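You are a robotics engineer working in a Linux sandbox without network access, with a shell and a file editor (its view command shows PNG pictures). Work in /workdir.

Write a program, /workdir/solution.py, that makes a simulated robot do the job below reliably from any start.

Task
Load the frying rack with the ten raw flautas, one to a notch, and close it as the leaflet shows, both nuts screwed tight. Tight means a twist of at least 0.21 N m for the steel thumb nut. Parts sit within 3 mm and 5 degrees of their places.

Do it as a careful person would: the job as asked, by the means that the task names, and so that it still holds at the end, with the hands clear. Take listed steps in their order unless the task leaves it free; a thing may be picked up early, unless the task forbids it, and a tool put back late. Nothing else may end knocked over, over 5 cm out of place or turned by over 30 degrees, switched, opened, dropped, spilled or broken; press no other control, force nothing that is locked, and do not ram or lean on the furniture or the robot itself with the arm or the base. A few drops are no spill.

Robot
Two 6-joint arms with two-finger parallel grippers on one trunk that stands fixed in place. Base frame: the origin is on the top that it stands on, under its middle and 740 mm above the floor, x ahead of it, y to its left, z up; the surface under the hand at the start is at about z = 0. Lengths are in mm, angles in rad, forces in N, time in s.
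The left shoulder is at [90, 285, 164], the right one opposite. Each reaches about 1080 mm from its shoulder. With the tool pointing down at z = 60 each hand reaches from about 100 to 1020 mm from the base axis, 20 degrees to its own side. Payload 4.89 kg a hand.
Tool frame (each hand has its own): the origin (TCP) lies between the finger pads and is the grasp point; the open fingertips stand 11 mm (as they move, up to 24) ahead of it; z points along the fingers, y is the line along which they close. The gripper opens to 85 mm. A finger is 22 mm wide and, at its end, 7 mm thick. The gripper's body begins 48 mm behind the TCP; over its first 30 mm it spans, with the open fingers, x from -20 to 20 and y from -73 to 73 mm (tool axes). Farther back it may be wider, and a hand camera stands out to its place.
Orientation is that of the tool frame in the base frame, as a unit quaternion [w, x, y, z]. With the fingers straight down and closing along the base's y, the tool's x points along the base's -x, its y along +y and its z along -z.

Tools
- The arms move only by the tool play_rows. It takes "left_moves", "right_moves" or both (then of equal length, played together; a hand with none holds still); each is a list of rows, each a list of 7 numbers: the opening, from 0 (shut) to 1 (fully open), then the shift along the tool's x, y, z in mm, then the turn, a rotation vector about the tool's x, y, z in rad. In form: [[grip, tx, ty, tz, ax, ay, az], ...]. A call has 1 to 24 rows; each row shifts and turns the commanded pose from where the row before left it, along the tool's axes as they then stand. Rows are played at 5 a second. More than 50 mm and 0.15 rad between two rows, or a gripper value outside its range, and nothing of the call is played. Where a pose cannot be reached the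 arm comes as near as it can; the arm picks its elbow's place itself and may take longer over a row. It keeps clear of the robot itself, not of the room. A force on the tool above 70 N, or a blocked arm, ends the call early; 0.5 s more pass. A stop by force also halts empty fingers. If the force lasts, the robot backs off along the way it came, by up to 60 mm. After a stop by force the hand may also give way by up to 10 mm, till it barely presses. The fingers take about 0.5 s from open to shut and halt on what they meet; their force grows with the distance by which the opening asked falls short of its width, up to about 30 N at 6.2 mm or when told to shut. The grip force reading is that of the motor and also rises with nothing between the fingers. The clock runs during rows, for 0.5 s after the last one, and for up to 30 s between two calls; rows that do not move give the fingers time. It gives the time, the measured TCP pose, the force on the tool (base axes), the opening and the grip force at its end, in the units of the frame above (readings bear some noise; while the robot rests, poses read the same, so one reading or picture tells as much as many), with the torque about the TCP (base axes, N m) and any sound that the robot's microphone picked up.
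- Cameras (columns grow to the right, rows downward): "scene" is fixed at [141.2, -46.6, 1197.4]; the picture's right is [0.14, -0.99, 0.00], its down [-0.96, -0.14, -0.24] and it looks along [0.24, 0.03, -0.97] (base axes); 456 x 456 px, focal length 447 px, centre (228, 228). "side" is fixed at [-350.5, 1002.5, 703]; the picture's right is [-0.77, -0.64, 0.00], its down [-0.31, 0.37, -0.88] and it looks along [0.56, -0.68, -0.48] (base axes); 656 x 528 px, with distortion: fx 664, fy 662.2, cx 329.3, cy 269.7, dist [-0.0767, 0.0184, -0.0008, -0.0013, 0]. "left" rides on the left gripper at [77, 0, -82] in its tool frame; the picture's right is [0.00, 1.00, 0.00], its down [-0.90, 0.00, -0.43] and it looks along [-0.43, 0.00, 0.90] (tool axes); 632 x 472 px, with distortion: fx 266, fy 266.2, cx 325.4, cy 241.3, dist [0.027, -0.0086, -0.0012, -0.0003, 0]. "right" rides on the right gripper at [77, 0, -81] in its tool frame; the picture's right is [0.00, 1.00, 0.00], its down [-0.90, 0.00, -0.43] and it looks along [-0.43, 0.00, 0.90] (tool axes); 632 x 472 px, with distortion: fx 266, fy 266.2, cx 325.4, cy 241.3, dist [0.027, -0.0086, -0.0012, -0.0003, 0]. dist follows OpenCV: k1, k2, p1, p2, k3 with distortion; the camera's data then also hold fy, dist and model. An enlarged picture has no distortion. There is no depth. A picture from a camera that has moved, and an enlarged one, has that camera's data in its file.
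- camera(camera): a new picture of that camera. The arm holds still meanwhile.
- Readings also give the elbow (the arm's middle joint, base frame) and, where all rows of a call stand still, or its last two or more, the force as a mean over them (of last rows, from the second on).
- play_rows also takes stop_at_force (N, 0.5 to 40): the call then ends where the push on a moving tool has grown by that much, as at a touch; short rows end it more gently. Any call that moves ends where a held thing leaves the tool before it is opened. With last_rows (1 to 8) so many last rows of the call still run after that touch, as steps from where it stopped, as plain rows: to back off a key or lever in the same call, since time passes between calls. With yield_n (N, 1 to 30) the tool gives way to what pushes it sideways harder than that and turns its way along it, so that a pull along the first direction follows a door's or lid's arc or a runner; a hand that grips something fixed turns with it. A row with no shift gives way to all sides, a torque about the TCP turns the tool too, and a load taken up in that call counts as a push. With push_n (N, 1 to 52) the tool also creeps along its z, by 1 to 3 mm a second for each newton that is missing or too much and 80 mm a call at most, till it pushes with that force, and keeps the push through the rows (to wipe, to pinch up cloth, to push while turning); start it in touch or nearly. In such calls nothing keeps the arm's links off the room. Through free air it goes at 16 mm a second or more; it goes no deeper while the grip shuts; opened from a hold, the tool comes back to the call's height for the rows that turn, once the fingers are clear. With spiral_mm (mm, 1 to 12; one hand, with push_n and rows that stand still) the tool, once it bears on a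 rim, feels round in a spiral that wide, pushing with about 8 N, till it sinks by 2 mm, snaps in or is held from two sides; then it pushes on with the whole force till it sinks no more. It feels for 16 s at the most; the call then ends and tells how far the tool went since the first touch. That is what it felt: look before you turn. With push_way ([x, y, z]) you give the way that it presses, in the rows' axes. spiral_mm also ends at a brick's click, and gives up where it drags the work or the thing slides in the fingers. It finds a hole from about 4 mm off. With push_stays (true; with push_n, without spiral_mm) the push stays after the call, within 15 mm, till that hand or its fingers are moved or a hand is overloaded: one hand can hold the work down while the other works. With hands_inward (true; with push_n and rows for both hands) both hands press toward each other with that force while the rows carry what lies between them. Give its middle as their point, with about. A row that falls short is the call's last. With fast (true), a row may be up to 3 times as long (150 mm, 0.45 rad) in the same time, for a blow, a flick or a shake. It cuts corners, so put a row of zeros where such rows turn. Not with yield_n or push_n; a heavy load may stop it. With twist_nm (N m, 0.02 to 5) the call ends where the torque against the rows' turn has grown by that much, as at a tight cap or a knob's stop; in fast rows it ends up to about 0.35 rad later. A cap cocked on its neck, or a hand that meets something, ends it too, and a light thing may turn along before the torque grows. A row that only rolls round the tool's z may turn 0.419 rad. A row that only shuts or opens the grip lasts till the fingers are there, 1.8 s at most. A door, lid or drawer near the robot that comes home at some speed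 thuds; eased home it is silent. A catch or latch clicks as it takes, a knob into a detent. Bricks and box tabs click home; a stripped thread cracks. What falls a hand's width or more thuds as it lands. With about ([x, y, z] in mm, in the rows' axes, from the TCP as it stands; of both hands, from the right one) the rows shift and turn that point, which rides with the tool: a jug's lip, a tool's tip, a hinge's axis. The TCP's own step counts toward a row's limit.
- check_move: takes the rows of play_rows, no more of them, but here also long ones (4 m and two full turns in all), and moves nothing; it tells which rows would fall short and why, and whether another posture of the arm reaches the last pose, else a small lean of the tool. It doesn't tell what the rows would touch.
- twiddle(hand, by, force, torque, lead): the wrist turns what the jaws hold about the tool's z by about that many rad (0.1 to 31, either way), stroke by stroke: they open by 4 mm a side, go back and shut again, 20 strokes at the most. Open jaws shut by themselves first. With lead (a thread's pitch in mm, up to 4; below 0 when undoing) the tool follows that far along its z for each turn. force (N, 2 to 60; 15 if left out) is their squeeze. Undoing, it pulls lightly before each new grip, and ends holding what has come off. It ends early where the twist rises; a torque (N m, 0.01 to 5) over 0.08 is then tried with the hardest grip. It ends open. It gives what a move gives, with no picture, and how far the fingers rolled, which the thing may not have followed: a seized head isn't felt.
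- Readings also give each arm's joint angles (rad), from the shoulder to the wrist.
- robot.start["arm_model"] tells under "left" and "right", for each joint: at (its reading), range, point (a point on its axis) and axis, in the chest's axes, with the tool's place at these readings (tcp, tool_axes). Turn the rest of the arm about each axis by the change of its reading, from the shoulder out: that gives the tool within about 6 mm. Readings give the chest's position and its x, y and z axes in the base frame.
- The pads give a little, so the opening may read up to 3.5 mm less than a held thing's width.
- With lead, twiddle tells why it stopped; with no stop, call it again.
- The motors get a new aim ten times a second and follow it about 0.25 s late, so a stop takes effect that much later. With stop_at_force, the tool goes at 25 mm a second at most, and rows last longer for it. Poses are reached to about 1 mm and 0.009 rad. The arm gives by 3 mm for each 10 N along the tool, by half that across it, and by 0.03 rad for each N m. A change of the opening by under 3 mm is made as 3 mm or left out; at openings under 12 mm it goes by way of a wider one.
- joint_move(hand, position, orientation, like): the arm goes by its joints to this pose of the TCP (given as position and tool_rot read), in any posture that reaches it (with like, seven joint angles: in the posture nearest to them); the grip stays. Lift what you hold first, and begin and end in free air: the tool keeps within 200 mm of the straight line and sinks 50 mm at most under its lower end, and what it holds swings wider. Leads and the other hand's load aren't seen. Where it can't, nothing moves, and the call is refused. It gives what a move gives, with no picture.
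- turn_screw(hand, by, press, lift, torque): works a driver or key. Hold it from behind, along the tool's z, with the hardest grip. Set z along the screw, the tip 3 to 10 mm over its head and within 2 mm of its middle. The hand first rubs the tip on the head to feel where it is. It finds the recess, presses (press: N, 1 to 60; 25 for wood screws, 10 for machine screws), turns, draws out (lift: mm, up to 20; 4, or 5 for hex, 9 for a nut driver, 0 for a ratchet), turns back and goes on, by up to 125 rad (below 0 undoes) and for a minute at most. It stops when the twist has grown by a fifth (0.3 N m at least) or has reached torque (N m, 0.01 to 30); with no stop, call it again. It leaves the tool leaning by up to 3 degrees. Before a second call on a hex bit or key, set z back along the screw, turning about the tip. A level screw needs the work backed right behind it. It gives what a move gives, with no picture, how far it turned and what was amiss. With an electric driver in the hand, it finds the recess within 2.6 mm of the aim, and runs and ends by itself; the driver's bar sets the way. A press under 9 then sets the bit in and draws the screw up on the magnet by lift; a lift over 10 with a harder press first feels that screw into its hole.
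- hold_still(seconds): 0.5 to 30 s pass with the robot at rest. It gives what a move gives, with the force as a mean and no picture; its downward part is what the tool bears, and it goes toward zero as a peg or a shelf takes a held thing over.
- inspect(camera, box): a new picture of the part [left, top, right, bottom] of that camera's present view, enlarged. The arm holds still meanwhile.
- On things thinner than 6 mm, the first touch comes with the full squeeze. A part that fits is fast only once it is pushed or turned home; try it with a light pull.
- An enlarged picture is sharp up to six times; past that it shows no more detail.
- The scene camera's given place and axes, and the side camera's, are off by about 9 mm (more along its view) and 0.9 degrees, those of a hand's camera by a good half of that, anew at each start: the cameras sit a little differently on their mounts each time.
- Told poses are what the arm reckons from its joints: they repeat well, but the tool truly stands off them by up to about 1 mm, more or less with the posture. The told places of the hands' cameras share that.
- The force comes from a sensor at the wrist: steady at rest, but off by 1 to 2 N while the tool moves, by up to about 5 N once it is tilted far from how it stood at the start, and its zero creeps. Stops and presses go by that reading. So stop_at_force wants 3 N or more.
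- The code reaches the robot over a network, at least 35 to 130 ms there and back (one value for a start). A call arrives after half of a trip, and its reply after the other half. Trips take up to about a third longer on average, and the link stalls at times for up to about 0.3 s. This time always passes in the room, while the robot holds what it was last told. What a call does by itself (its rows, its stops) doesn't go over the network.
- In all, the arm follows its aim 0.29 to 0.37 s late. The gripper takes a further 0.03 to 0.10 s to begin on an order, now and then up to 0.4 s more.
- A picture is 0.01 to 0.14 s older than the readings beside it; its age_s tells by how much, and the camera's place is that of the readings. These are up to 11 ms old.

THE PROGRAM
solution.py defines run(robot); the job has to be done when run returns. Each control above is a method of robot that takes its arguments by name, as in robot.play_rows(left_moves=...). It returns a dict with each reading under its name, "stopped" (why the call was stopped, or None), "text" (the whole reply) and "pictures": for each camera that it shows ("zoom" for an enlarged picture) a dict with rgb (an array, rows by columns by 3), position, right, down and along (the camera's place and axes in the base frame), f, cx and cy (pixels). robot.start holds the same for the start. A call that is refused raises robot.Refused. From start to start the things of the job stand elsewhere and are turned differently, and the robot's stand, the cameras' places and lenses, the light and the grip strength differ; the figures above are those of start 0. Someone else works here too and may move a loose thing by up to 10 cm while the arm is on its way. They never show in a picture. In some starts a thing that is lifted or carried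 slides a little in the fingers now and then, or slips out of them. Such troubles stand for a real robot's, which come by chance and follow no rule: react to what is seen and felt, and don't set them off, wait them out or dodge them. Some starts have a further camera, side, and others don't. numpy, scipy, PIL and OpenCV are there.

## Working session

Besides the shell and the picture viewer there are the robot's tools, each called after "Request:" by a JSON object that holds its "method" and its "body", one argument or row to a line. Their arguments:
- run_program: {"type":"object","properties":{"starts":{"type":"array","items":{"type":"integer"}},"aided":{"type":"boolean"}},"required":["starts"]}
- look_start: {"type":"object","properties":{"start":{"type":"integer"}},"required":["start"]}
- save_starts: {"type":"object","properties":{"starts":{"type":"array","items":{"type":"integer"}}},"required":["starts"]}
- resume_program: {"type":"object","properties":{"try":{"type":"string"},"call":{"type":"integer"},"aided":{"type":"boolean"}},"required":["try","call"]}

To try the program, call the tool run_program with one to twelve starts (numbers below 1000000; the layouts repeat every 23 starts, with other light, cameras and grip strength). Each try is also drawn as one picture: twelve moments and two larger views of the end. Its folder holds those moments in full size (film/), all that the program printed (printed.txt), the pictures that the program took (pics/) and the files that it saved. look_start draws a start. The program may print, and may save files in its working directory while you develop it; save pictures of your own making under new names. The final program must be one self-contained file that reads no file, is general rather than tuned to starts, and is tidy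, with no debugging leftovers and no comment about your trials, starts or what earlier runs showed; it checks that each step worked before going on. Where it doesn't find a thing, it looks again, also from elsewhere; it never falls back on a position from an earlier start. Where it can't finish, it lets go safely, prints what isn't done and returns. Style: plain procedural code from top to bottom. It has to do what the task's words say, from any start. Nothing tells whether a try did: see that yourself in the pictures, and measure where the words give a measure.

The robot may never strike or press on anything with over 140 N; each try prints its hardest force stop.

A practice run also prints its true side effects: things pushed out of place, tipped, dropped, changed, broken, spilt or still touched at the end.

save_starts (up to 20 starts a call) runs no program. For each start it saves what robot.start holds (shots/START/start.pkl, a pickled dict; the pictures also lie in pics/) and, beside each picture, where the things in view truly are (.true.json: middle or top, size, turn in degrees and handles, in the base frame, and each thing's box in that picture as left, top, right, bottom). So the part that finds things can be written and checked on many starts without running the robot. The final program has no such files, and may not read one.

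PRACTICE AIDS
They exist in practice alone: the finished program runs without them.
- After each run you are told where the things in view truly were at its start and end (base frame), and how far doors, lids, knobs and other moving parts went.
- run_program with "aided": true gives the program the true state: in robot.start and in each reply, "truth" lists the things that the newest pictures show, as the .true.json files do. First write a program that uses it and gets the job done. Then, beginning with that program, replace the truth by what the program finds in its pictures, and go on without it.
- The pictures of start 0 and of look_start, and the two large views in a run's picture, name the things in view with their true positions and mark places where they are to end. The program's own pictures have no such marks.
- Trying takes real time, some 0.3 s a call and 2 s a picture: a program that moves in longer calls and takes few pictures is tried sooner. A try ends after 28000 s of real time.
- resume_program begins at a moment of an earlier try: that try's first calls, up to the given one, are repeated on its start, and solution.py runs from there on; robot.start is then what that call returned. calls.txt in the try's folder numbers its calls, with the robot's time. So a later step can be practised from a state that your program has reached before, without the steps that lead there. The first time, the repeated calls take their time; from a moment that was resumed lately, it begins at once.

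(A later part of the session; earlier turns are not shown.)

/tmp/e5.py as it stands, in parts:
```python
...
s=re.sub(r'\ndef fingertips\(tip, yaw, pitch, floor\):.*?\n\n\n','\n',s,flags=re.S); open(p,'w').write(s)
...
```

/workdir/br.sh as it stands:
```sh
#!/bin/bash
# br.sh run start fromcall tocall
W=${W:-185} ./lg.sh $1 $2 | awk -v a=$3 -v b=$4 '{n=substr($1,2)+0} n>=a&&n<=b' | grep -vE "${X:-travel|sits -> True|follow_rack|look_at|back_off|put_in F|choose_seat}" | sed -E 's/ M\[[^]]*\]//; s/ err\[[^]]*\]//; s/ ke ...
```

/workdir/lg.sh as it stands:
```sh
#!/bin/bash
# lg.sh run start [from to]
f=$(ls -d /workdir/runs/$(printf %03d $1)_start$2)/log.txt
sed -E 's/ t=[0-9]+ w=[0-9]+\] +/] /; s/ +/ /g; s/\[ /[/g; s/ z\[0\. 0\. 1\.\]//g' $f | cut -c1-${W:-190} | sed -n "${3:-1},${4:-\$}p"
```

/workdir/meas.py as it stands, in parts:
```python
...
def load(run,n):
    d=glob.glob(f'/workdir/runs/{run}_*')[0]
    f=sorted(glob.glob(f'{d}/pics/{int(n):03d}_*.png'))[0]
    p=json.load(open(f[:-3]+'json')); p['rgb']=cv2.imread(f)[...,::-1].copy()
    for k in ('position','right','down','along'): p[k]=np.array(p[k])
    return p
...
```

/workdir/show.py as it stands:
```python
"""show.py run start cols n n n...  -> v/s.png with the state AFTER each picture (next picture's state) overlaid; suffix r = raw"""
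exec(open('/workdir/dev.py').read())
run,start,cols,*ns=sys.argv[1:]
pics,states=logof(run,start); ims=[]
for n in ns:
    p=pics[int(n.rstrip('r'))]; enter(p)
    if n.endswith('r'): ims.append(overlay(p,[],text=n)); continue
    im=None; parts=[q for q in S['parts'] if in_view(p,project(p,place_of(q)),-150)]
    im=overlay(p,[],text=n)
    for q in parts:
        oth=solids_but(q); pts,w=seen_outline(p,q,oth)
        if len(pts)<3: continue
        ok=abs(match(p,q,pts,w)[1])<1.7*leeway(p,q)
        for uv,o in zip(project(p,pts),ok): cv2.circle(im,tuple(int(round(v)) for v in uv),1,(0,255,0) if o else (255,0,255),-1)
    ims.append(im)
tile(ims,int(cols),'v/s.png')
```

Request:
{"method": "run_program", "body": {
  "starts": [164,165,166,167]
}}

```text
start 164: the program ran to its end; ended at 994 s after 632 calls; force stops 0; side effects: none; picture: runs/028_start164/film.png
truly, at the start (base frame, mm): rack base middle [367.0, 80.0, 59.0], turned -96.0 degrees; raw flauta middle [284.0, 464.0, 20.0], turned -90.0 degrees; raw flauta middle [284.0, 417.0, 20.0], turned -90.0 degrees; raw flauta middle [284.0, 370.0, 20.0], turned -90.0 degrees; raw flauta middle [285.0, 323.0, 20.0], turned -90.0 degrees; raw flauta middle [285.0, 276.0, 20.0], turned -90.0 degrees; dark spacer middle [261.0, 20.0, 15.0], turned -60.0 degrees; dark spacer middle [211.0, -34.0, 15.0], turned -60.0 degrees; raw flauta middle [434.0, 464.0, 20.0], turned -90.0 degrees; raw flauta middle [434.0, 417.0, 20.0], turned -90.0 degrees; raw flauta middle [434.0, 370.0, 20.0], turned -90.0 degrees; raw flauta middle [435.0, 323.0, 20.0], turned -90.0 degrees; raw flauta middle [435.0, 276.0, 20.0], turned -90.0 degrees; dark spacer middle [184.0, -321.0, 15.0], turned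 -5.0 degrees; dark spacer middle [189.0, -246.0, 15.0], turned 132.0 degrees; notched tier middle [319.0, -244.0, 31.0], turned -89.0 degrees
truly, at the end (base frame, mm): rack base middle [367.0, 80.0, 59.0], turned -96.0 degrees; raw flauta middle [359.0, -1.0, 26.0], turned -96.0 degrees; raw flauta middle [367.0, 80.0, 26.0], turned -96.0 degrees; raw flauta middle [363.0, 39.0, 26.0], turned -96.0 degrees; raw flauta middle [375.0, 160.0, 26.0], turned -96.0 degrees; raw flauta middle [373.0, 121.0, 26.0], turned -98.0 degrees; dark spacer middle [379.0, 202.0, 29.0], turned -17.0 degrees; dark spacer middle [355.0, -42.0, 29.0], turned -70.0 degrees; raw flauta middle [434.0, 464.0, 20.0], turned -90.0 degrees; raw flauta middle [434.0, 417.0, 20.0], turned -90.0 degrees; raw flauta middle [434.0, 370.0, 20.0], turned -90.0 degrees; raw flauta middle [435.0, 323.0, 20.0], turned -90.0 degrees; raw flauta middle [435.0, 276.0, 20.0], turned -90.0 degrees; dark spacer middle [184.0, -321.0, 15.0], turned -5.0 degrees; dark spacer middle [189.0, -246.0, 15.0], turned 132.0 degrees; notched tier middle [338.0, -27.0, 45.0], turned -103.0 degrees
Trying again: the tier left the fingers
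Trying again: the fingers had no room round a tier
Trying again: the fingers had no room round a tier
Trying again: the fingers had no room round a tier
Trying again: the fingers had no room round a tier
Trying again: the fingers had no room round a tier
Trying again: the fingers had no room round a tier
Trying again: the fingers had no room round a tier
Trying again: the fingers had no room round a tier
Trying again: the fingers had no room round a tier
Trying again: the fingers had no room round a tier
Trying again: the fingers had no room round a tier
Trying again: the fingers had no room round a tier
Trying again: the fingers had no room round a tier
Trying again: the fingers had no room round a tier
Trying again: the fingers had no room round a tier
Trying again: the fingers had no room round a tier
Trying again: the fingers had no room round a tier
Trying again: the fingers had no room round a tier
Stopped, as a tier wouldn't go into its place. Not yet in place: tier, flauta, flauta, flauta, flauta, flauta, spacer, spacer, grid, handle, nut, nut.

start 165: the program ran to its end; ended at 1695 s after 1061 calls; force stops 0; side effects: none; picture: runs/028_start165/film.png
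truly, at the start (base frame, mm): rack base middle [317.0, 107.0, 59.0], turned 34.0 degrees; raw flauta middle [283.0, 493.0, 20.0], turned -91.0 degrees; raw flauta middle [283.0, 446.0, 20.0], turned -91.0 degrees; raw flauta middle [282.0, 399.0, 20.0], turned -91.0 degrees; raw flauta middle [282.0, 352.0, 20.0], turned -91.0 degrees; raw flauta middle [282.0, 305.0, 20.0], turned -91.0 degrees; dark spacer middle [182.0, -69.0, 15.0], turned -122.0 degrees; dark spacer middle [360.0, -65.0, 15.0], turned 134.0 degrees; raw flauta middle [433.0, 491.0, 20.0], turned -91.0 degrees; raw flauta middle [433.0, 444.0, 20.0], turned -91.0 degrees; raw flauta middle [432.0, 397.0, 20.0], turned -91.0 degrees; raw flauta middle [432.0, 350.0, 20.0], turned -91.0 degrees; raw flauta middle [432.0, 303.0, 20.0], turned -91.0 degrees; dark spacer middle [184.0, -339.0, 10.0], turned 96.0 degrees; dark spacer middle [228.0, -273.0, 23.0], turned -163.0 degrees; notched tier middle [315.0, -245.0, 31.0], turned -90.0 degrees
truly, at the end (base frame, mm): rack base middle [317.0, 107.0, 59.0], turned 34.0 degrees; raw flauta middle [249.0, 61.0, 26.0], turned -146.0 degrees; raw flauta middle [383.0, 152.0, 26.0], turned -146.0 degrees; raw flauta middle [350.0, 130.0, 26.0], turned -146.0 degrees; raw flauta middle [317.0, 107.0, 26.0], turned -146.0 degrees; raw flauta middle [281.0, 84.0, 26.0], turned -146.0 degrees; dark spacer middle [216.0, 39.0, 29.0], turned -105.0 degrees; raw flauta middle [384.0, 152.0, 64.0], turned -146.0 degrees; raw flauta middle [350.0, 130.0, 64.0], turned -147.0 degrees; raw flauta middle [316.0, 108.0, 64.0], turned -145.0 degrees; raw flauta middle [283.0, 85.0, 64.0], turned -146.0 degrees; raw flauta middle [250.0, 62.0, 64.0], turned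 -146.0 degrees; dark spacer middle [418.0, 175.0, 67.0], turned 146.0 degrees; dark spacer middle [216.0, 39.0, 67.0], turned -139.0 degrees; notched tier middle [317.0, 108.0, 55.0], turned -146.0 degrees; cover grid middle [405.0, -187.0, 24.0], turned -81.0 degrees
Trying again: the flauta isn't where it was
Trying again: the spacer left the fingers
Trying again: the tier left the fingers
Trying again: the spacer left the fingers
Trying again: the spacer catches on a post
Trying again: the grid left the fingers
Trying again: the fingers had no room round a grid
Trying again: the fingers had no room round a grid
Trying again: the fingers had no room round a grid
Trying again: the fingers had no room round a grid
Trying again: the fingers had no room round a grid
Trying again: the fingers had no room round a grid
Trying again: the fingers had no room round a grid
Trying again: the fingers had no room round a grid
Trying again: the fingers had no room round a grid
Trying again: the fingers had no room round a grid
Trying again: the fingers had no room round a grid
Trying again: the fingers had no room round a grid
Trying again: the fingers had no room round a grid
Trying again: the fingers had no room round a grid
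Trying again: the fingers had no room round a grid
Trying again: the fingers had no room round a grid
Trying again: the fingers had no room round a grid
Trying again: the fingers had no room round a grid
Stopped, as a grid wouldn't go into its place. Not yet in place: grid, handle, nut, nut.

start 166: the program ran to its end; ended at 1464 s after 1004 calls; force stops 0; side effects: none; picture: runs/028_start166/film.png
truly, at the start (base frame, mm): rack base middle [383.0, 65.0, 59.0], turned -87.0 degrees; raw flauta middle [285.0, 482.0, 20.0], turned -89.0 degrees; raw flauta middle [286.0, 435.0, 20.0], turned -89.0 degrees; raw flauta middle [287.0, 388.0, 20.0], turned -89.0 degrees; raw flauta middle [288.0, 341.0, 20.0], turned -89.0 degrees; raw flauta middle [289.0, 294.0, 20.0], turned -89.0 degrees; dark spacer middle [197.0, 20.0, 15.0], turned -170.0 degrees; dark spacer middle [224.0, -38.0, 15.0], turned 131.0 degrees; raw flauta middle [435.0, 485.0, 20.0], turned -89.0 degrees; raw flauta middle [436.0, 438.0, 20.0], turned -89.0 degrees; raw flauta middle [437.0, 391.0, 20.0], turned -89.0 degrees; raw flauta middle [438.0, 344.0, 20.0], turned -89.0 degrees; raw flauta middle [439.0, 297.0, 20.0], turned -89.0 degrees; dark spacer middle [180.0, -209.0, 15.0], turned -46.0 degrees; dark spacer middle [239.0, -223.0, 23.0], turned -55.0 degrees; notched tier middle [315.0, -245.0, 31.0], turned -90.0 degrees
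truly, at the end (base frame, mm): rack base middle [383.0, 65.0, 59.0], turned -87.0 degrees; raw flauta middle [384.0, 25.0, 26.0], turned -87.0 degrees; raw flauta middle [386.0, -16.0, 26.0], turned -87.0 degrees; raw flauta middle [379.0, 146.0, 26.0], turned -87.0 degrees; raw flauta middle [381.0, 105.0, 26.0], turned -87.0 degrees; raw flauta middle [383.0, 63.0, 26.0], turned -87.0 degrees; dark spacer middle [376.0, 187.0, 67.0], turned 178.0 degrees; dark spacer middle [389.0, -57.0, 67.0], turned -20.0 degrees; raw flauta middle [388.0, -16.0, 64.0], turned -87.0 degrees; raw flauta middle [378.0, 146.0, 64.0], turned -87.0 degrees; raw flauta middle [381.0, 106.0, 64.0], turned -87.0 degrees; raw flauta middle [382.0, 65.0, 64.0], turned -87.0 degrees; raw flauta middle [385.0, 25.0, 64.0], turned -87.0 degrees; dark spacer middle [389.0, -58.0, 29.0], turned -19.0 degrees; dark spacer middle [377.0, 186.0, 29.0], turned -18.0 degrees; notched tier middle [382.0, 65.0, 55.0], turned -87.0 degrees
Trying again: the spacer left the fingers
Trying again: the spacer left the fingers
Trying again: the tier left the fingers
Trying again: the flauta isn't where it was
Trying again: the spacer left the fingers
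Trying again: the grid left the fingers
Trying again: the handle left the fingers
Trying again: the fingers had no room round a handle
Trying again: the fingers had no room round a handle
Trying again: the fingers had no room round a handle
Trying again: the fingers had no room round a handle
Trying again: the fingers had no room round a handle
Trying again: the fingers had no room round a handle
Trying again: the fingers had no room round a handle
Trying again: the fingers had no room round a handle
Trying again: the fingers had no room round a handle
Trying again: the fingers had no room round a handle
Trying again: the fingers had no room round a handle
Trying again: the fingers had no room round a handle
Trying again: the fingers had no room round a handle
Trying again: the fingers had no room round a handle
Trying again: the fingers had no room round a handle
Trying again: the fingers had no room round a handle
Trying again: the fingers had no room round a handle
Trying again: the fingers had no room round a handle
Stopped, as a handle wouldn't go into its place. Not yet in place: handle, nut, nut.

start 167: the program ran to its end; ended at 886 s after 532 calls; force stops 0; side effects: none; picture: runs/028_start167/film.png
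truly, at the start (base frame, mm): rack base middle [314.0, 107.0, 59.0], turned -29.0 degrees; raw flauta middle [288.0, 473.0, 20.0], turned -91.0 degrees; raw flauta middle [287.0, 426.0, 20.0], turned -91.0 degrees; raw flauta middle [286.0, 379.0, 20.0], turned -91.0 degrees; raw flauta middle [285.0, 332.0, 20.0], turned -91.0 degrees; raw flauta middle [285.0, 285.0, 20.0], turned -91.0 degrees; dark spacer middle [386.0, -77.0, 15.0], turned -60.0 degrees; dark spacer middle [190.0, -61.0, 15.0], turned -69.0 degrees; raw flauta middle [438.0, 470.0, 20.0], turned -91.0 degrees; raw flauta middle [437.0, 423.0, 20.0], turned -91.0 degrees; raw flauta middle [436.0, 376.0, 20.0], turned -91.0 degrees; raw flauta middle [435.0, 329.0, 20.0], turned -91.0 degrees; raw flauta middle [435.0, 282.0, 20.0], turned -91.0 degrees; dark spacer middle [190.0, -219.0, 15.0], turned -61.0 degrees; dark spacer middle [94.0, -311.0, 15.0], turned -136.0 degrees; notched tier middle [315.0, -245.0, 31.0], turned -90.0 degrees
truly, at the end (base frame, mm): rack base middle [314.0, 107.0, 59.0], turned -29.0 degrees; raw flauta middle [386.0, 67.0, 25.0], turned -28.0 degrees; raw flauta middle [244.0, 146.0, 26.0], turned -29.0 degrees; raw flauta middle [278.0, 127.0, 26.0], turned -28.0 degrees; raw flauta middle [313.0, 107.0, 26.0], turned -29.0 degrees; raw flauta middle [349.0, 87.0, 26.0], turned -29.0 degrees; dark spacer middle [421.0, 48.0, 29.0], turned -21.0 degrees; dark spacer middle [207.0, 167.0, 29.0], turned -48.0 degrees; raw flauta middle [438.0, 470.0, 20.0], turned -91.0 degrees; raw flauta middle [437.0, 423.0, 20.0], turned -91.0 degrees; raw flauta middle [436.0, 376.0, 20.0], turned -91.0 degrees; raw flauta middle [435.0, 329.0, 20.0], turned -91.0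 degrees; raw flauta middle [435.0, 282.0, 20.0], turned -91.0 degrees; dark spacer middle [190.0, -219.0, 15.0], turned -61.0 degrees; dark spacer middle [94.0, -311.0, 15.0], turned -136.0 degrees; notched tier middle [304.0, -12.0, 29.0], turned -179.0 degrees
Trying again: the spacer isn't where it was
Trying again: the spacer left the fingers
Trying again: the tier left the fingers
Stopped, as no tier is to be found. Not yet in place: tier, flauta, flauta, flauta, flauta, flauta, spacer, spacer, grid, handle, nut, nut.
```

```bash
cd /workdir; for s in 164 165 166 167; do echo == $s; ./lg.sh 28 $s | grep -E "DROP" | cut -c1-140; done; echo; for s in 164 165 166 167; do echo == $s; n=$(./lg.sh 28 $s | grep DROP | tail -1 | sed -E 's/^\[([0-9]+)\].*/\1/'); X="travel|sits -> True|follow_rack|back_off|put_in F|choose_seat|feel|set_opening|SOUND" W=210 ./br.sh 28 $s $n $((n+45)) | head -24; done
```

```text
== 164
[301] DROP tier[350.7 -27.7 143. ] yaw86.4 z[-0. -0. 1.] L0.74 share 0.64
== 165
[355] DROP tier[315.4 -245.8 64.5] yaw90.2 L0.56 low
[546] DROP spacer[216.5 28.9 158.2] yaw47.6 z[-0. -0. 1.] L0.94 share 0.95
[712] DROP grid[408.6 -185.9 142.6] yaw109.5 z[-0. -0. 1.] L0.68 share 0.14
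== 166
[239] DROP spacer[276.1 -14.2 157.3] yaw38.6 z[-0. -0. 1.] L0.88 share 0.49
[293] DROP spacer[223.8 -38.1 61.1] yaw45.1 z[-0.01 0.01 1. ] L0.89 low
[345] DROP tier[314.6 -245.3 64.9] yaw90.2 L0.73 low
[556] DROP spacer[234.2 -86.8 47.1] yaw-86.3 z[0.18 -0.98 -0. ] L0.88 low
[616] DROP grid[415.2 -205.3 142.3] yaw90.5 z[-0. 0. 1.] L0.66 share 0.11
[667] DROP handle[494.1 -244.5 52.3] yaw89.8 L0.67 low
== 167
[322] DROP spacer[421.6 48.5 158.6] yaw45.8 z[-0. -0. 1.] L0.84 share 1.00
[342] DROP tier[314.7 -30.1 143.3] yaw17.2 z[0. -0. 1.] L0.76 share 0.60

== 164
[301] DROP tier[350.7 -27.7 143. ] yaw86.4 z[-0. -0. 1.] L0.74 share 0.64
[304] put_in raised Setback the tier left the fingers
[304] forget tier[351. -27.5 143. ] yaw86.4 z[-0. -0. 1.] L0.74
[306] ==== FILL tier [0. 0. 43.5]
[310] look_at -> pic61 [351. -27.48 0. ]
[310] candidates -> tier 20: [338. -23. 32.]0.58 [346. 12. 35.]0.45 [337. -28. 32.]0.43 [328. -67. 31.]0.40 [330. -58. 30.]0.35 [329. -63. 29.]0.32
[314] look_at -> pic62 [338.28 -23.25 32.11]
[314] note tier[338.3 -23.2 32.1] yaw77.5 L0.58 -> True ['tier[337.8 -25.9 33.6] yaw77.4 z[-0.01 -0.1 0.99] L0.73', 'tier[337.8 -25.9 33.6] yaw77.4 z[-0.01 -0.1 0.99] L0.73']
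[316] choose_grip -> left None
[316] drag tier[337.7 -25.9 33.5] yaw77.4 z[-0.01 -0.1 0.99] L0.73
[316] forget tier[337.7 -25.9 33.5] yaw77.4 z[-0.01 -0.1 0.99] L0.73
[324] ==== FILL tier [0. 0. 43.5]
[328] look_at -> pic63 [337.75 -25.93 0. ]
[328] candidates -> tier 20: [338. -23. 31.]0.59 [346. 12. 34.]0.45 [423. -196. 18.]0.44 [328. -67. 31.]0.38 [331. -54. 25.]0.36 [330. -59. 29.]0.36
[332] look_at -> pic64 [338.26 -23.15 31.07]
[332] note tier[338.3 -23.2 31.1] yaw77.4 L0.59 -> True ['tier[337.7 -26. 33.5] yaw77.4 z[-0.01 -0.1 0.99] L0.72', 'tier[337.7 -26. 33.5] yaw77.4 z[-0.01 -0.1 0.99] L0.72']
[334] choose_grip -> left None
[334] drag tier[337.7 -26. 33.5] yaw77.4 z[-0.01 -0.1 0.99] L0.73
[334] forget tier[337.7 -26. 33.5] yaw77.4 z[-0.01 -0.1 0.99] L0.73
[342] ==== FILL tier [0. 0. 43.5]
[346] look_at -> pic65 [337.68 -25.96 0. ]
[346] candidates -> tier 20: [338. -24. 31.]0.59 [346. 11. 35.]0.45 [344. 3. 33.]0.39 [331. -55. 25.]0.39 [329. -68. 31.]0.38 [330. -59. 29.]0.35
== 165
[712] DROP grid[408.6 -185.9 142.6] yaw109.5 z[-0. -0. 1.] L0.68 share 0.14
[715] put_in raised Setback the grid left the fingers
[715] forget grid[408.8 -185.9 142.4] yaw109.5 z[-0. -0. 1.] L0.68
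[717] ==== FILL grid [0. 0. 81.5]
[721] look_at -> pic122 [408.77 -185.89 0. ]
[721] candidates -> grid 20: [407. -188. 19.]0.85 [410. -208. 19.]0.66 [403. -168. 19.]0.63 [413. -229. 19.]0.59 [400. -147. 19.]0.56 [417. -249. 19.]0.52
[725] look_at -> pic123 [406.54 -188.08 19.23]
[725] note grid[406.5 -188.1 19.2] yaw99.4 L0.85 -> True ['grid[403. -167.5 19.1] yaw99.5 z[0. 0.01 1. ] L0.59', 'grid[403. -167.5 19.1] yaw99.4 z[0. 0.01 1. ] L0.59']
[727] choose_grip -> left None
[727] drag grid[406.4 -187.9 19.2] yaw99.4 L0.67
[727] forget grid[406.4 -187.9 19.2] yaw99.4 L0.67
[736] ==== FILL grid [0. 0. 81.5]
[740] look_at -> pic124 [406.38 -187.93 0. ]
[740] candidates -> grid 20: [406. -188. 19.]0.84 [410. -209. 19.]0.66 [403. -168. 18.]0.63 [413. -229. 19.]0.58 [400. -147. 19.]0.56 [417. -249. 19.]0.52
[744] look_at -> pic125 [406.33 -188.19 19.06]
[744] note grid[406.3 -188.2 19.1] yaw99.5 L0.84 -> True ['grid[402.9 -167.5 18.1] yaw99.5 z[0.01 0.01 1. ] L0.61', 'grid[402.9 -167.5 18.1] yaw99.5 z[0.01 0.01 1. ] L0.61']
[746] choose_grip -> left None
[746] drag grid[406.4 -187.9 18.6] yaw99.4 L0.68
[746] forget grid[406.4 -187.9 18.6] yaw99.4 L0.68
[755] ==== FILL grid [0. 0. 81.5]
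== 166
[667] DROP handle[494.1 -244.5 52.3] yaw89.8 L0.67 low
[670] forget handle[494.1 -244.5 52.2] yaw89.8 L0.67
[672] ==== FILL handle [0. 0. 89.5]
[676] look_at -> pic132 [480. -244.49 0. ]
[676] candidates -> handle 8: [492. -238. 20.]0.39 [491. -258. 6.]0.37 [491. -255. 8.]0.32 [491. -226. 5.]0.24 [492. -276. 7.]0.21
[680] look_at -> pic133 [491.59 -239.33 25.46]
[684] look_at -> pic134 [491.59 -239.33 25.46]
[688] look_at -> pic135 [491.59 -239.33 25.46]
[688] note handle[491.6 -239.3 25.5] yaw90.1 L0.38 -> False ['handle[494. -240.5 25.3] yaw90.0 z[-0.04 0.01 1. ] L0.27', 'handle[494. -241. 25.4] yaw90.0 z[-0.03 0. 1. ] L0.27']
[688] candidates -> handle 0: [491. -230. -2.]0.38 [491. -230. -3.]0.38 [492. -258. -1.]0.33 [492. -270. -2.]0.24
[692] look_at -> pic136 [491.46 -229.97 -2.32]
[696] look_at -> pic137 [491.46 -229.97 -2.32]
[696] note handle[491.5 -230. -2.3] yaw90.1 L0.38 -> False ['handle[493.3 -233.7 11.8] yaw90.1 z[0.04 0.03 1. ] L0.20', 'handle[493.7 -233.5 10.8] yaw90.1 z[-0.06 0.03 1. ] L0.22']
[696] candidates -> handle 30: [491. -244. 39.]0.56 [491. -244. 39.]0.56 [491. -217. 34.]0.26
[700] look_at -> pic138 [491.49 -244.11 39.1 ]
[704] look_at -> pic139 [491.49 -244.11 39.1 ]
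[708] look_at -> pic140 [491.49 -244.11 39.1 ]
[708] note handle[491.5 -244.1 39.1] yaw90.2 L0.56 -> False ['handle[493.7 -238.7 25.9] yaw90.2 z[-0.03 0.04 1. ] L0.29', 'handle[493.1 -246.3 30.4] yaw90.7 z[-0.02 -0.08 1. ] L0.31']
[712] look_at -> pic141 [480. -244.49 0. ]
[712] candidates -> handle 8: [495. -263. -6.]0.31 [496. -255. 6.]0.31 [495. -231. 4.]0.30 [496. -208. 7.]0.27 [495. -191. 6.]0.22
== 167
[342] DROP tier[314.7 -30.1 143.3] yaw17.2 z[0. -0. 1.] L0.76 share 0.60
[345] put_in raised Setback the tier left the fingers
[345] forget tier[314.7 -30.1 143.2] yaw17.2 z[0. -0. 1.] L0.76
[347] ==== FILL tier [0. 0. 43.5]
[351] look_at -> pic65 [314.69 -30.06 0. ]
[351] candidates -> tier 20: [304. -11. 18.]0.37 [420. -196. 23.]0.34
[351] candidates -> tier 0: [307. -9. -3.]0.39 [423. -208. 13.]0.28
[351] candidates -> tier 45: [298. -3. 45.]0.27 [297. -11. 46.]0.25
[355] look_at -> pic66 [314.69 -30.06 0. ]
[355] candidates -> tier 20: [304. -14. 16.]0.27 [305. 6. 22.]0.25
[359] look_at -> pic67 [303.28 -9.44 16.7 ]
[363] look_at -> pic68 [303.28 -9.44 16.7 ]
[367] look_at -> pic69 [303.28 -9.44 16.7 ]
[367] note tier[303.3 -9.4 16.7] yaw0.9 z[-0.02 -0.24 0.97] L0.46 -> False ['tier[304.1 -11.3 12.2] yaw0.8 z[-0.01 -0.01 1. ] L0.23', 'tier[305.2 -11.2 13.3] yaw0.8 z[-0.01 -0.07 1. ] L0.23']
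[367] candidates -> tier 0: [314. 2. -5.]0.27
[367] candidates -> tier 45: 
[371] look_at -> pic70 [480. -160.06 0. ]
[371] candidates -> tier 20: [420. -245. 21.]0.67 [420. -217. 21.]0.46 [420. -273. 21.]0.43 [420. -273. 20.]0.40 [466. -245. 22.]0.39 [420. -206. 20.]0.34
[371] candidates -> tier 0: [420. -246. 20.]0.67 [419. -245. 16.]0.50 [420. -273. 17.]0.38 [420. -202. 16.]0.35 [420. -235. 18.]0.34 [420. -216. 16.]0.34
[371] candidates -> tier 45: [420. -246. 26.]0.53 [420. -273. 28.]0.41 [307. -22. 51.]0.38 [421. -240. 32.]0.37 [421. -215. 33.]0.34
[375] look_at -> pic71 [305.43 -19.95 47.58]
[379] look_at -> pic72 [305.43 -19.95 47.58]
[379] note tier[305.4 -20. 47.6] yaw2.3 z[0.08 -0.04 1. ] L0.50 -> False ['tier[306.5 -9.3 38. ] yaw0.8 z[-0.02 -0.04 1. ] L0.18', 'tier[306.8 -9.1 37.9] yaw0.7 z[-0.02 -0.06 1. ] L0.19']
[383] look_at -> pic73 [480. 99.94 0. ]
```

```bash
cd /workdir; python3 show.py 28 164 2 61r 62r; cp v/s.png v/a.png; python3 show.py 28 165 2 122r 123r; cp v/s.png v/b.png; python3 show.py 28 166 2 132r 134r; cp v/s.png v/c.png; python3 show.py 28 167 2 65r 68r; cp v/s.png v/d.png; python3 -c "
import cv2,numpy as np
a,b,c,d=[cv2.imread('/workdir/v/%s.png'%k) for k in 'abcd']
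im=np.vstack([np.hstack([a,b]),np.hstack([c,d])]); cv2.imwrite('/workdir/v/s.png',cv2.resize(im,None,fx=0.78,fy=0.78,interpolation=cv2.INTER_AREA))"
```

```text
(no output)
```

View /workdir/v/s.png

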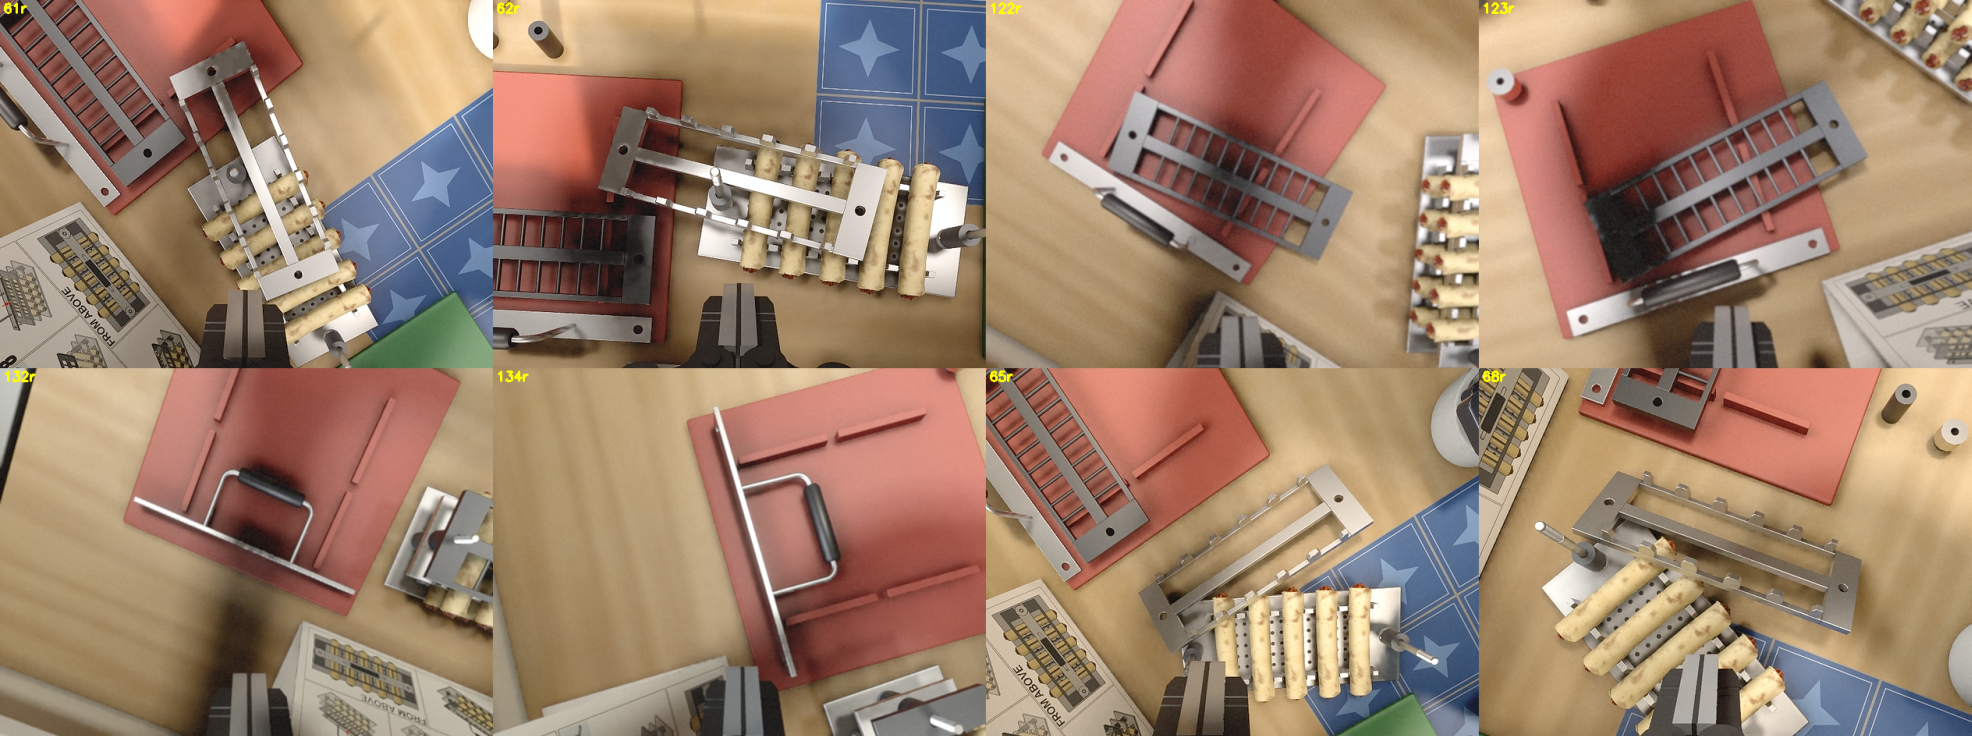

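```bash
cd /workdir; for s in 151 152 144; do ./lg.sh 25 $s | awk '/FILL (tier|grid|handle)/{f=1;print} /FILL (nut|flauta|spacer)/{f=0} f&&/feel|set_opening/' | cut -c1-120 | awk '/FILL/{n=0} n++<8'; done | grep -vE "^\[[0-9]+\] set_opening -> [3-9]" | head -70; python3 - <<'EOF'
import json,glob
for t in json.load(open(glob.glob('/workdir/shots/0/pics/*scene*.true.json')[0]))[:40] if isinstance(json.load(open(glob.glob('/workdir/shots/0/pics/*scene*.true.json')[0])),list) else []: print(t)
EOF
```

```text
[224] ==== FILL tier [0. 0. 43.5]
[225] ==== FILL tier [0. 0. 43.5]
[229] feel -> False at [315.9 -395.5 85.3] F[0.3 -0.7 0.1] M[0.1 0.04 0. ] w30.0 g0.1 err[0.21 -0.58 -0.42]
[232] feel -> False at [316.2 -395.5 40.4] F[0.8 -0.5 0.3] M[0.1 0.14 0.01] w30.0 g0.0 err[0.52 -0.55 -0.28]
[233] set_opening -> 0 None at [316.1 -395.5 40.4] F[0.6 0.4 0.3] M[-0.17 0.14 -0.05] w13.9 g26.8
[238] feel -> False at [322.5 -37.5 148.5] F[-0.6 0.1 -3.2] M[0.01 -0.09 0. ] w13.9 g26.8 err[-0.03 -1.12 0.5 ]
[241] feel -> False at [322.6 -37.2 136.4] F[0.1 -0.2 -3.2] M[0.06 0.01 0.02] w13.9 g26.7 err[-0.21 -0.71 0.5 ]
[242] feel -> False at [322.5 -37.3 132.5] F[0.1 -0.3 -3.1] M[0.06 0.01 0.01] w13.9 g27.1 err[-0.31 -0.81 0.6 ]
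[243] feel -> False at [322.6 -36.6 114.6] F[0.4 0. -2.8] M[0.03 0.09 0.02] w13.9 g26.8 err[-0.21 -0.11 1.2 ]
[414] ==== FILL grid [0. 0. 81.5]
[415] ==== FILL grid [0. 0. 81.5]
[420] feel -> False at [398.9 -395.7 83.2] F[-0.3 0.4 -0.2] M[-0.04 -0.02 0.03] w54.8 g0.0 err[0.66 -0.83 0.78]
[423] feel -> False at [399.2 -395.3 39. ] F[0.2 1.6 1.7] M[-0.01 0. 0.02] w54.8 g0.1 err[1.08 -0.4 1.26]
[424] set_opening -> 0 None at [399. -395.5 38.3] F[-1.3 0.4 -0.8] M[-0.18 -0.09 -0.04] w44.9 g26.6
[429] feel -> False at [324.7 -58.8 146.3] F[0. 0.5 -4. ] M[-0.13 0. 0.03] w44.9 g26.8 err[0.5 -0.63 -0.09]
[432] feel -> False at [324.1 -58.1 133.8] F[-1.1 0.8 -3.8] M[-0.04 -0.12 -0.09] w44.9 g26.2 err[0.02 0.01 -0.42]
[433] feel -> False at [323.9 -58.1 130.1] F[-0.5 0.8 -3.8] M[-0.07 -0.03 -0.06] w44.9 g26.6 err[-0.18 0.01 -0.12]
[441] ==== FILL handle [0. 0. 89.5]
[442] ==== FILL handle [0. 0. 89.5]
[448] feel -> False at [493.3 -395.6 136.7] F[-0.1 -0.2 -0.3] M[0.03 0.02 0.02] w39.9 g0.1 err[-0.17 -0.39 -0.8 ]
[451] feel -> False at [493.4 -395.9 92.5] F[-0.2 0.1 -0.3] M[0. -0.01 0.03] w39.9 g0.1 err[0.09 -0.74 -0.44]
[452] set_opening -> 0 None at [493.4 -395.9 92.7] F[0.1 0.2 0.2] M[-0.02 -0.01 0.02] w17.5 g27.3
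[457] feel -> False at [321.9 -37.1 212.5] F[0.1 -0.1 -3.5] M[0.03 0.03 0.02] w17.5 g27.3 err[-0.3 -0.5 -1.27]
[460] feel -> False at [321.9 -37. 201.3] F[-0.8 -0.2 -3.4] M[0.01 0.15 0.02] w17.5 g27.2 err[-0.5 -0.22 -0.37]
[461] feel -> False at [321.9 -37.3 197.3] F[-0.6 -0.1 -4. ] M[-0.01 0.02 -0.01] w17.5 g27.2 err[-0.5 -0.52 -0.37]
[319] ==== FILL tier [0. 0. 43.5]
[320] ==== FILL tier [0. 0. 43.5]
[324] feel -> False at [313.9 -244.6 85.5] F[0.1 -0.5 -0.6] M[0.07 0.01 0. ] w30.0 g0.1 err[-1.23 0.65 0.07]
[327] feel -> False at [314.5 -245. 40.7] F[0.1 -0.8 -0.5] M[0.13 -0.01 0.01] w30.0 g0.2 err[-0.75 0.33 0.06]
[328] set_opening -> 0 None at [314.3 -245. 40.8] F[-0.1 -0.8 -0.2] M[0.19 0.12 0.02] w14.1 g37.7
[333] feel -> False at [372. 153.5 149.9] F[0.2 -0.6 -3.8] M[0.1 0.01 0.01] w14.1 g37.9 err[-0.03 0.39 0.72]
[336] feel -> False at [372.2 153.7 137.7] F[0.3 -1. -3.8] M[0.13 0.02 0.02] w14.1 g37.7 err[0.18 0.86 0.45]
[337] feel -> False at [372.2 153.5 133.8] F[0.2 -0.6 -4. ] M[0.08 0.03 0.02] w14.1 g37.9 err[0.18 0.66 0.55]
[338] feel -> False at [372.2 153.4 115.7] F[0.5 -0.9 -3.9] M[0.14 0.06 0.02] w14.1 g38.1 err[0.18 0.56 0.95]
[593] ==== FILL grid [0. 0. 81.5]
[594] ==== FILL grid [0. 0. 81.5]
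[600] feel -> False at [397.5 -244.9 83.2] F[0.4 -1.1 -1.3] M[0.15 0.05 0.01] w54.9 g0.0 err[0.12 0.19 0.35]
[603] feel -> False at [397.6 -244.9 38.5] F[0.2 -1. -0.8] M[0.13 0.02 0. ] w54.9 g0.0 err[0.16 0.2 0.56]
[604] set_opening -> 0 None at [397.3 -244.9 38.6] F[-1.1 -0.5 0.6] M[-0.2 0.03 -0.1 ] w44.7 g37.8
[609] feel -> False at [373.5 129.6 147.3] F[0.4 -1.1 -4.3] M[0.07 0.06 0.01] w44.7 g37.8 err[-0.36 -0.09 0.3 ]
[612] feel -> False at [373.9 130.6 134.5] F[0.4 -1.3 -4.5] M[0.11 0.03 0. ] w44.7 g37.2 err[0.08 0.45 -0.21]
[613] feel -> False at [373.5 130.4 130.5] F[0. -1.4 -4.5] M[0.12 0. 0.02] w44.7 g37.7 err[-0.32 0.25 -0.21]
[619] ==== FILL handle [0. 0. 89.5]
[620] ==== FILL handle [0. 0. 89.5]
[625] feel -> False at [493. -245.7 137. ] F[-0.4 -1. -1.2] M[0.15 -0.05 0. ] w39.9 g0.0 err[0.32 -0.59 -1.16]
[628] feel -> False at [493. -245.7 92.7] F[0.3 -1.4 -1.2] M[0.19 0.03 0.01] w39.9 g0.0 err[0.19 -0.49 -0.56]
[629] set_opening -> 0 None at [492.9 -245.7 92.8] F[-0.2 -1.3 -1.1] M[0.16 0. -0.01] w17.7 g37.7
[634] feel -> False at [372. 151.9 213.6] F[0.5 -1.1 -4.5] M[0.16 0.07 0.02] w17.7 g37.6 err[0.73 -0.28 0.23]
[637] feel -> False at [371.6 151.9 200.9] F[-0.9 -1.2 -4.2] M[0.12 0.14 0.03] w17.7 g37.7 err[-0.16 -0.34 -0.27]
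[638] feel -> False at [371.8 152.2 197. ] F[-0.7 -1.3 -4.2] M[0.17 0.1 0.02] w17.7 g38.3 err[0.04 -0.04 -0.17]
[247] ==== FILL tier [0. 0. 43.5]
[248] ==== FILL tier [0. 0. 43.5]
[252] feel -> False at [313.8 -245.6 85.3] F[0.1 0. 0.5] M[-0.02 0.01 0.01] w29.6 g0.0 err[-0.78 -0.67 0.22]
[255] feel -> False at [314. -245.6 40.5] F[0.1 0.1 0.1] M[-0.03 0.03 0.01] w29.6 g0.1 err[-0.7 -0.79 -0.07]
[256] set_opening -> 0 None at [313.9 -245.6 40.6] F[-0.3 0.5 0.7] M[-0.16 0.07 -0.01] w14.0 g30.1
[262] feel -> False at [314.3 107. 149. ] F[0.3 -0.4 -3. ] M[0.04 0.04 0.01] w14.0 g30.8 err[0.76 -0.68 0.78]
[265] feel -> False at [314. 107. 136.2] F[0.3 0.1 -3.2] M[-0.04 0.05 0.02] w14.0 g30.6 err[-0.01 -0.47 0.05]
[266] feel -> False at [314. 107. 132.1] F[0.2 -0.1 -3. ] M[-0.02 0.03 0.01] w14.0 g30.7 err[-0.01 -0.47 -0.05]
[267] feel -> True at [314.2 106.7 131.4] F[0.3 -0.3 -3.1] M[0.06 0.08 0.01] w14.0 g30.7 err[0.19 -0.77 17.75]
[456] ==== FILL grid [0. 0. 81.5]
[457] ==== FILL grid [0. 0. 81.5]
[462] feel -> False at [398.3 -244.5 81.3] F[0.7 0. 0. ] M[-0.02 0.1 0.01] w54.8 g0.0 err[0.62 0.35 -1.26]
[465] feel -> False at [398.1 -244.8 38. ] F[0.4 -0.4 3.9] M[-0.04 0.11 0.02] w54.5 g0.1 err[0.36 0.03 0.21]
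[466] set_opening -> 0 None at [398.1 -244.8 36.8] F[-0.1 0. 1.5] M[0.08 0.13 -0.02] w44.8 g30.5
[471] feel -> False at [303.1 88. 143.9] F[0.4 0.4 -3. ] M[-0.16 0.09 0.01] w44.8 g30.4 err[-0.3 0.18 -0.52]
[474] feel -> False at [303.8 88.1 132.1] F[0.8 0.6 -3.2] M[-0.16 0.16 0.01] w44.8 g30.1 err[0.26 0.2 -0.13]
[475] feel -> False at [303.9 88.1 127.8] F[1.1 0.4 -3.2] M[-0.14 0.18 0.02] w44.8 g30.6 err[0.36 0.2 -0.43]
[481] ==== FILL handle [0. 0. 89.5]
[482] ==== FILL handle [0. 0. 89.5]
[487] feel -> False at [492.4 -245.2 138.7] F[0.6 0.2 -0.3] M[-0.06 0.09 0.01] w40.4 g0.1 err[0.24 -0.03 0.78]
```

```bash
cd /workdir; ./lg.sh 28 166 | grep -E "note handle" | cut -c1-200 | head -14;  ./lg.sh 28 166 | grep -B3 -m1 -E "note handle.*True" | cut -c1-150; ./lg.sh 28 165 | grep -B32 -A6 -m1 "catches" | cut -c1-150
```

```text
[38] note handle[493.4 -245.1 7.8] yaw90.0 L0.78 -> True ['handle[494. -244.8 7.9] yaw89.9 z[-0.1 0. 0.99] L0.71', 'handle[494. -244.9 7.9] yaw89.9 z[-0.1 0. 1. ] L0.71']
[688] note handle[491.6 -239.3 25.5] yaw90.1 L0.38 -> False ['handle[494. -240.5 25.3] yaw90.0 z[-0.04 0.01 1. ] L0.27', 'handle[494. -241. 25.4] yaw90.0 z[-0.03 0. 1. ] L0.27']
[696] note handle[491.5 -230. -2.3] yaw90.1 L0.38 -> False ['handle[493.3 -233.7 11.8] yaw90.1 z[0.04 0.03 1. ] L0.20', 'handle[493.7 -233.5 10.8] yaw90.1 z[-0.06 0.03 1. ] L0.22']
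[708] note handle[491.5 -244.1 39.1] yaw90.2 L0.56 -> False ['handle[493.7 -238.7 25.9] yaw90.2 z[-0.03 0.04 1. ] L0.29', 'handle[493.1 -246.3 30.4] yaw90.7 z[-0.02 -0.08 1. ] L0.31']
[716] note handle[495.7 -229.9 -3.7] yaw89.7 z[0.04 -0.17 0.98] L0.39 -> False ['handle[494.7 -227.5 -25.2] yaw89.9 z[-0.07 -0.07 0.99] L0.13', 'handle[494.7 -227.3 -26.2] yaw89.8 z[-0.07 -0
[720] note handle[496.2 -235.1 41.7] yaw90.0 L0.42 -> False ['handle[494.9 -233.4 36.4] yaw90.5 z[-0.05 0.06 1. ] L0.28', 'handle[495.2 -237.2 55.3] yaw90.2 z[-0.02 -0.12 0.99] L0.21']
[728] note handle[491.9 -371.3 26.7] yaw90.2 z[0.01 -0.08 1. ] L0.40 -> False ['handle[493.9 -356.7 22. ] yaw89.9 z[-0.06 -0.03 1. ] L0.14', 'handle[493.6 -374. 25.3] yaw90.8 z[-0.05 -0.05 1
[744] note handle[434.2 47.4 7. ] yaw93.1 L0.46 -> False ['handle[433.5 49. 6. ] yaw92.9 z[-0.02 0.01 1. ] L0.25', 'handle[433.7 46. 3.8] yaw93.2 z[-0.01 -0.08 1. ] L0.23']
[748] note handle[432.6 63.5 -0.3] yaw93.2 L0.49 -> True ['handle[432.4 63.4 -5.4] yaw93.3 z[-0.05 0.04 1. ] L0.53', 'handle[432.9 62. 7.9] yaw92.9 z[-0.02 -0.12 0.99] L0.42']
[764] note handle[434.3 45.8 8.6] yaw92.8 z[-0.17 -0.08 0.98] L0.49 -> True ['handle[434.1 48.9 7.2] yaw92.8 z[-0.21 0.01 0.98] L0.36', 'handle[434.4 44.2 14. ] yaw92.6 z[-0.18 -0.03 0.98] L
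[776] note handle[432.4 66.7 10.2] yaw93.0 L0.42 -> True ['handle[432.3 67.1 9.3] yaw93.0 z[0. 0.02 1. ] L0.26', 'handle[432.9 66.2 7.5] yaw93.1 z[-0.17 -0.01 0.98] L0.42']
[788] note handle[432.4 64.5 10.4] yaw92.9 z[0.03 -0.07 1. ] L0.48 -> True ['handle[433. 65.8 4.8] yaw93.0 z[-0.17 0.01 0.98] L0.45', 'handle[433. 66.4 7.5] yaw93.0 z[-0.17 -0.01 0.98] L0.42
[800] note handle[431.4 77.6 9. ] yaw93.0 z[0.03 0.09 0.99] L0.53 -> True ['handle[432. 82.5 6.4] yaw92.9 z[-0.18 0.16 0.97] L0.41', 'handle[432.3 76.3 6.6] yaw93.0 z[-0.17 0.04 0.98] L0.38'
[812] note handle[433.5 49.8 9.9] yaw92.6 z[0.02 0.1 0.99] L0.47 -> True ['handle[434. 47.6 9. ] yaw92.7 z[-0.17 0.02 0.98] L0.46', 'handle[433.5 52.4 17.1] yaw92.9 z[-0.17 -0.08 0.98] L0.44
[34] candidates -> handle 8: [493. -245. 8.]0.78 [493. -245. 8.]0.77 [373. -255. 10.]0.36 [363. -257. -3.]0.34 [363. -219. 3.]0.34 [363. -233. 5.]0.31
[37] travel -> T[565.8 -230.5 237.3] yaw0.18 lean[-0.06 0.32]
[38] look_at -> pic8 [493.44 -245.14 7.85]
[38] note handle[493.4 -245.1 7.8] yaw90.0 L0.78 -> True ['handle[494. -244.8 7.9] yaw89.9 z[-0.1 0. 0.99] L0.71', 'handle[494. -244.9 7.9] yaw89.9 z[
[598] follow_rack -> pic111 base[317.8 107.6 -0. ] yaw33. L0.74
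[598] look_in_hand -> True pic111 [-7.82 -0.1 25.76] rot[-673. -0. -739.] kept 0.73 slid 0.70 [-7.51 -0.09 25.46]
[600] feel -> False at [207.1 19.4 143.9] F[0.9 -0.8 0.2] M[0.05 0.13 0.12] w20.5 g40.2 err[0.92 0.51 0.15]
[601] feel -> False at [207.2 19.8 140. ] F[1.1 0. 0.5] M[0.16 0.07 0.09] w20.5 g39.6 err[1.02 0.91 0.25]
[602] feel -> True at [207.3 20.1 135.2] F[0.7 -1. -0.1] M[0.09 0.1 0.11] w20.5 g40.1 err[1.12 1.21 13.95]
[603] rub False at [207.6 20.1 133.7] F[1.4 4.7 0.5] M[0.13 0.07 0.11] w20.5 g40.0 [1.42 1.21 -0.01]
[604] feel -> True at [207.7 20.5 131.1] F[1. -0.4 -0.2] M[0.08 0.1 0.1 ] w20.5 g39.8 err[1.45 0.92 9.85]
[605] rub False at [207.8 20.6 129.8] F[0.3 -0.3 0. ] M[0.08 0.06 0.09] w20.5 g39.6 [1.55 1.02 0.24]
[606] feel -> True at [207.5 20.7 129. ] F[0.8 -1.2 0.3] M[0.12 0.13 0.14] w20.5 g40.0 err[1.31 1.04 7.75]
[607] rub False at [207.6 20.7 128.5] F[3. 1.1 0.6] M[0.12 0.09 0.09] w20.5 g40.1 [1.41 1.04 0.99]
[608] feel -> True at [207.3 20.9 127.7] F[0.9 -0.6 0.3] M[0.08 0.12 0.13] w20.5 g40.1 err[0.85 0.99 6.45]
[609] rub False at [207.6 20.8 127.5] F[0.4 -0.9 3.8] M[0.01 0.14 0.1 ] w20.5 g39.6 [1.15 0.89 1.26]
[610] rub False at [207.3 21. 127.3] F[-0.7 1.7 1.5] M[0.04 0.17 0.14] w20.5 g40.3 [0.85 1.09 1.06]
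[611] feel -> True at [207.4 20.9 127. ] F[0.8 -1.2 2.2] M[0.05 0.16 0.14] w20.5 g39.9 err[1.13 0.66 5.75]
[612] rub False at [207.2 21. 126.5] F[-0.5 2.1 4.1] M[0.06 0.24 0.21] w20.5 g39.4 [0.93 0.76 0.96]
[613] rub False at [207.5 21.2 125.7] F[1.3 -0.1 0.5] M[0.06 0.12 0.12] w20.5 g39.8 [1.23 0.96 0.16]
[614] feel -> True at [207.5 21.2 125.6] F[1.5 0.7 2. ] M[-0.07 0.17 0.12] w20.5 g40.2 err[1.17 0.85 4.35]
[615] rub False at [207.7 21.1 124.9] F[1.8 -1.3 4.6] M[-0.06 0.16 0.09] w20.5 g40.3 [1.37 0.75 0.82]
[616] rub False at [207.8 20.7 124.3] F[0. -0.8 0.6] M[0.07 0.11 0.11] w20.5 g39.6 [1.47 0.35 0.22]
[617] feel -> True at [207.7 20.8 124.1] F[1.3 1.1 0.7] M[0.09 0.08 0.1 ] w20.5 g39.3 err[1.46 0.43 2.85]
[618] rub False at [207.6 21.3 122.7] F[-0.4 -1.6 2.9] M[-0.05 0.23 0.14] w20.5 g39.7 [1.36 0.93 0.09]
[619] rub False at [207.8 21.1 123.1] F[0.4 -1.1 0.2] M[0.07 0.08 0.08] w20.5 g39.5 [1.56 0.73 0.49]
[620] feel -> True at [207.8 21.2 122.3] F[0.9 -0.8 0.2] M[0.08 0.11 0.1 ] w20.5 g40.1 err[1.61 0.84 1.05]
[621] rub False at [207.9 20.9 120.8] F[-0.1 -1.2 2.5] M[-0.07 0.12 0.11] w20.5 g39.4 [1.71 0.54 0.02]
[622] feel -> True at [207.9 20.9 120.8] F[0.3 -1. 1.4] M[-0.01 0.15 0.13] w20.5 g39.8 err[1.82 0.57 -0.45]
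[623] rub False at [207.7 21.3 120.1] F[0.9 0.6 2.1] M[-0.02 0.19 0.15] w20.5 g39.7 [1.62 0.97 0.82]
[624] feel -> False at [207.8 21.1 121.6] F[0.9 -1.1 0.1] M[0.08 0.14 0.13] w20.5 g39.7 err[1.71 0.57 0.35]
[625] feel -> True at [207.8 21.4 119.8] F[1.1 -1. 0.2] M[0.06 0.15 0.15] w20.5 g39.7 err[1.71 0.87 3.05]
[626] rub False at [208.1 21.1 118.7] F[-0.2 -0.5 0.6] M[0.04 0.07 0.08] w20.5 g39.6 [2.01 0.57 0.39]
[627] feel -> True at [207.9 21.2 118.1] F[0.4 -0.9 0. ] M[-0.02 0.13 0.09] w20.5 g39.5 err[1.93 0.61 1.35]
[628] rub False at [207.8 21.2 117.8] F[0.2 -2.1 3.7] M[0.06 0.1 0.1 ] w20.5 g39.3 [1.83 0.61 1.19]
[629] rub False at [207.8 21.2 117.7] F[0.8 -1.3 3.8] M[0.16 0.08 0.12] w20.5 g40.0 [1.83 0.61 1.09]
[629] slide_down raised Setback the spacer catches on a post
[629] put_in raised Setback the spacer catches on a post
[629] back_off
[631] ==== FILL spacer [-122. 0. 66.5]
[632] choose_seat -> [F[-122. 0. 66.5], 2]
[632] put_in F[-122. 0. 66.5] 2
[634] travel -> T[206.2 18.9 185.7] yaw1.11 lean[0.66 -0.33]
```

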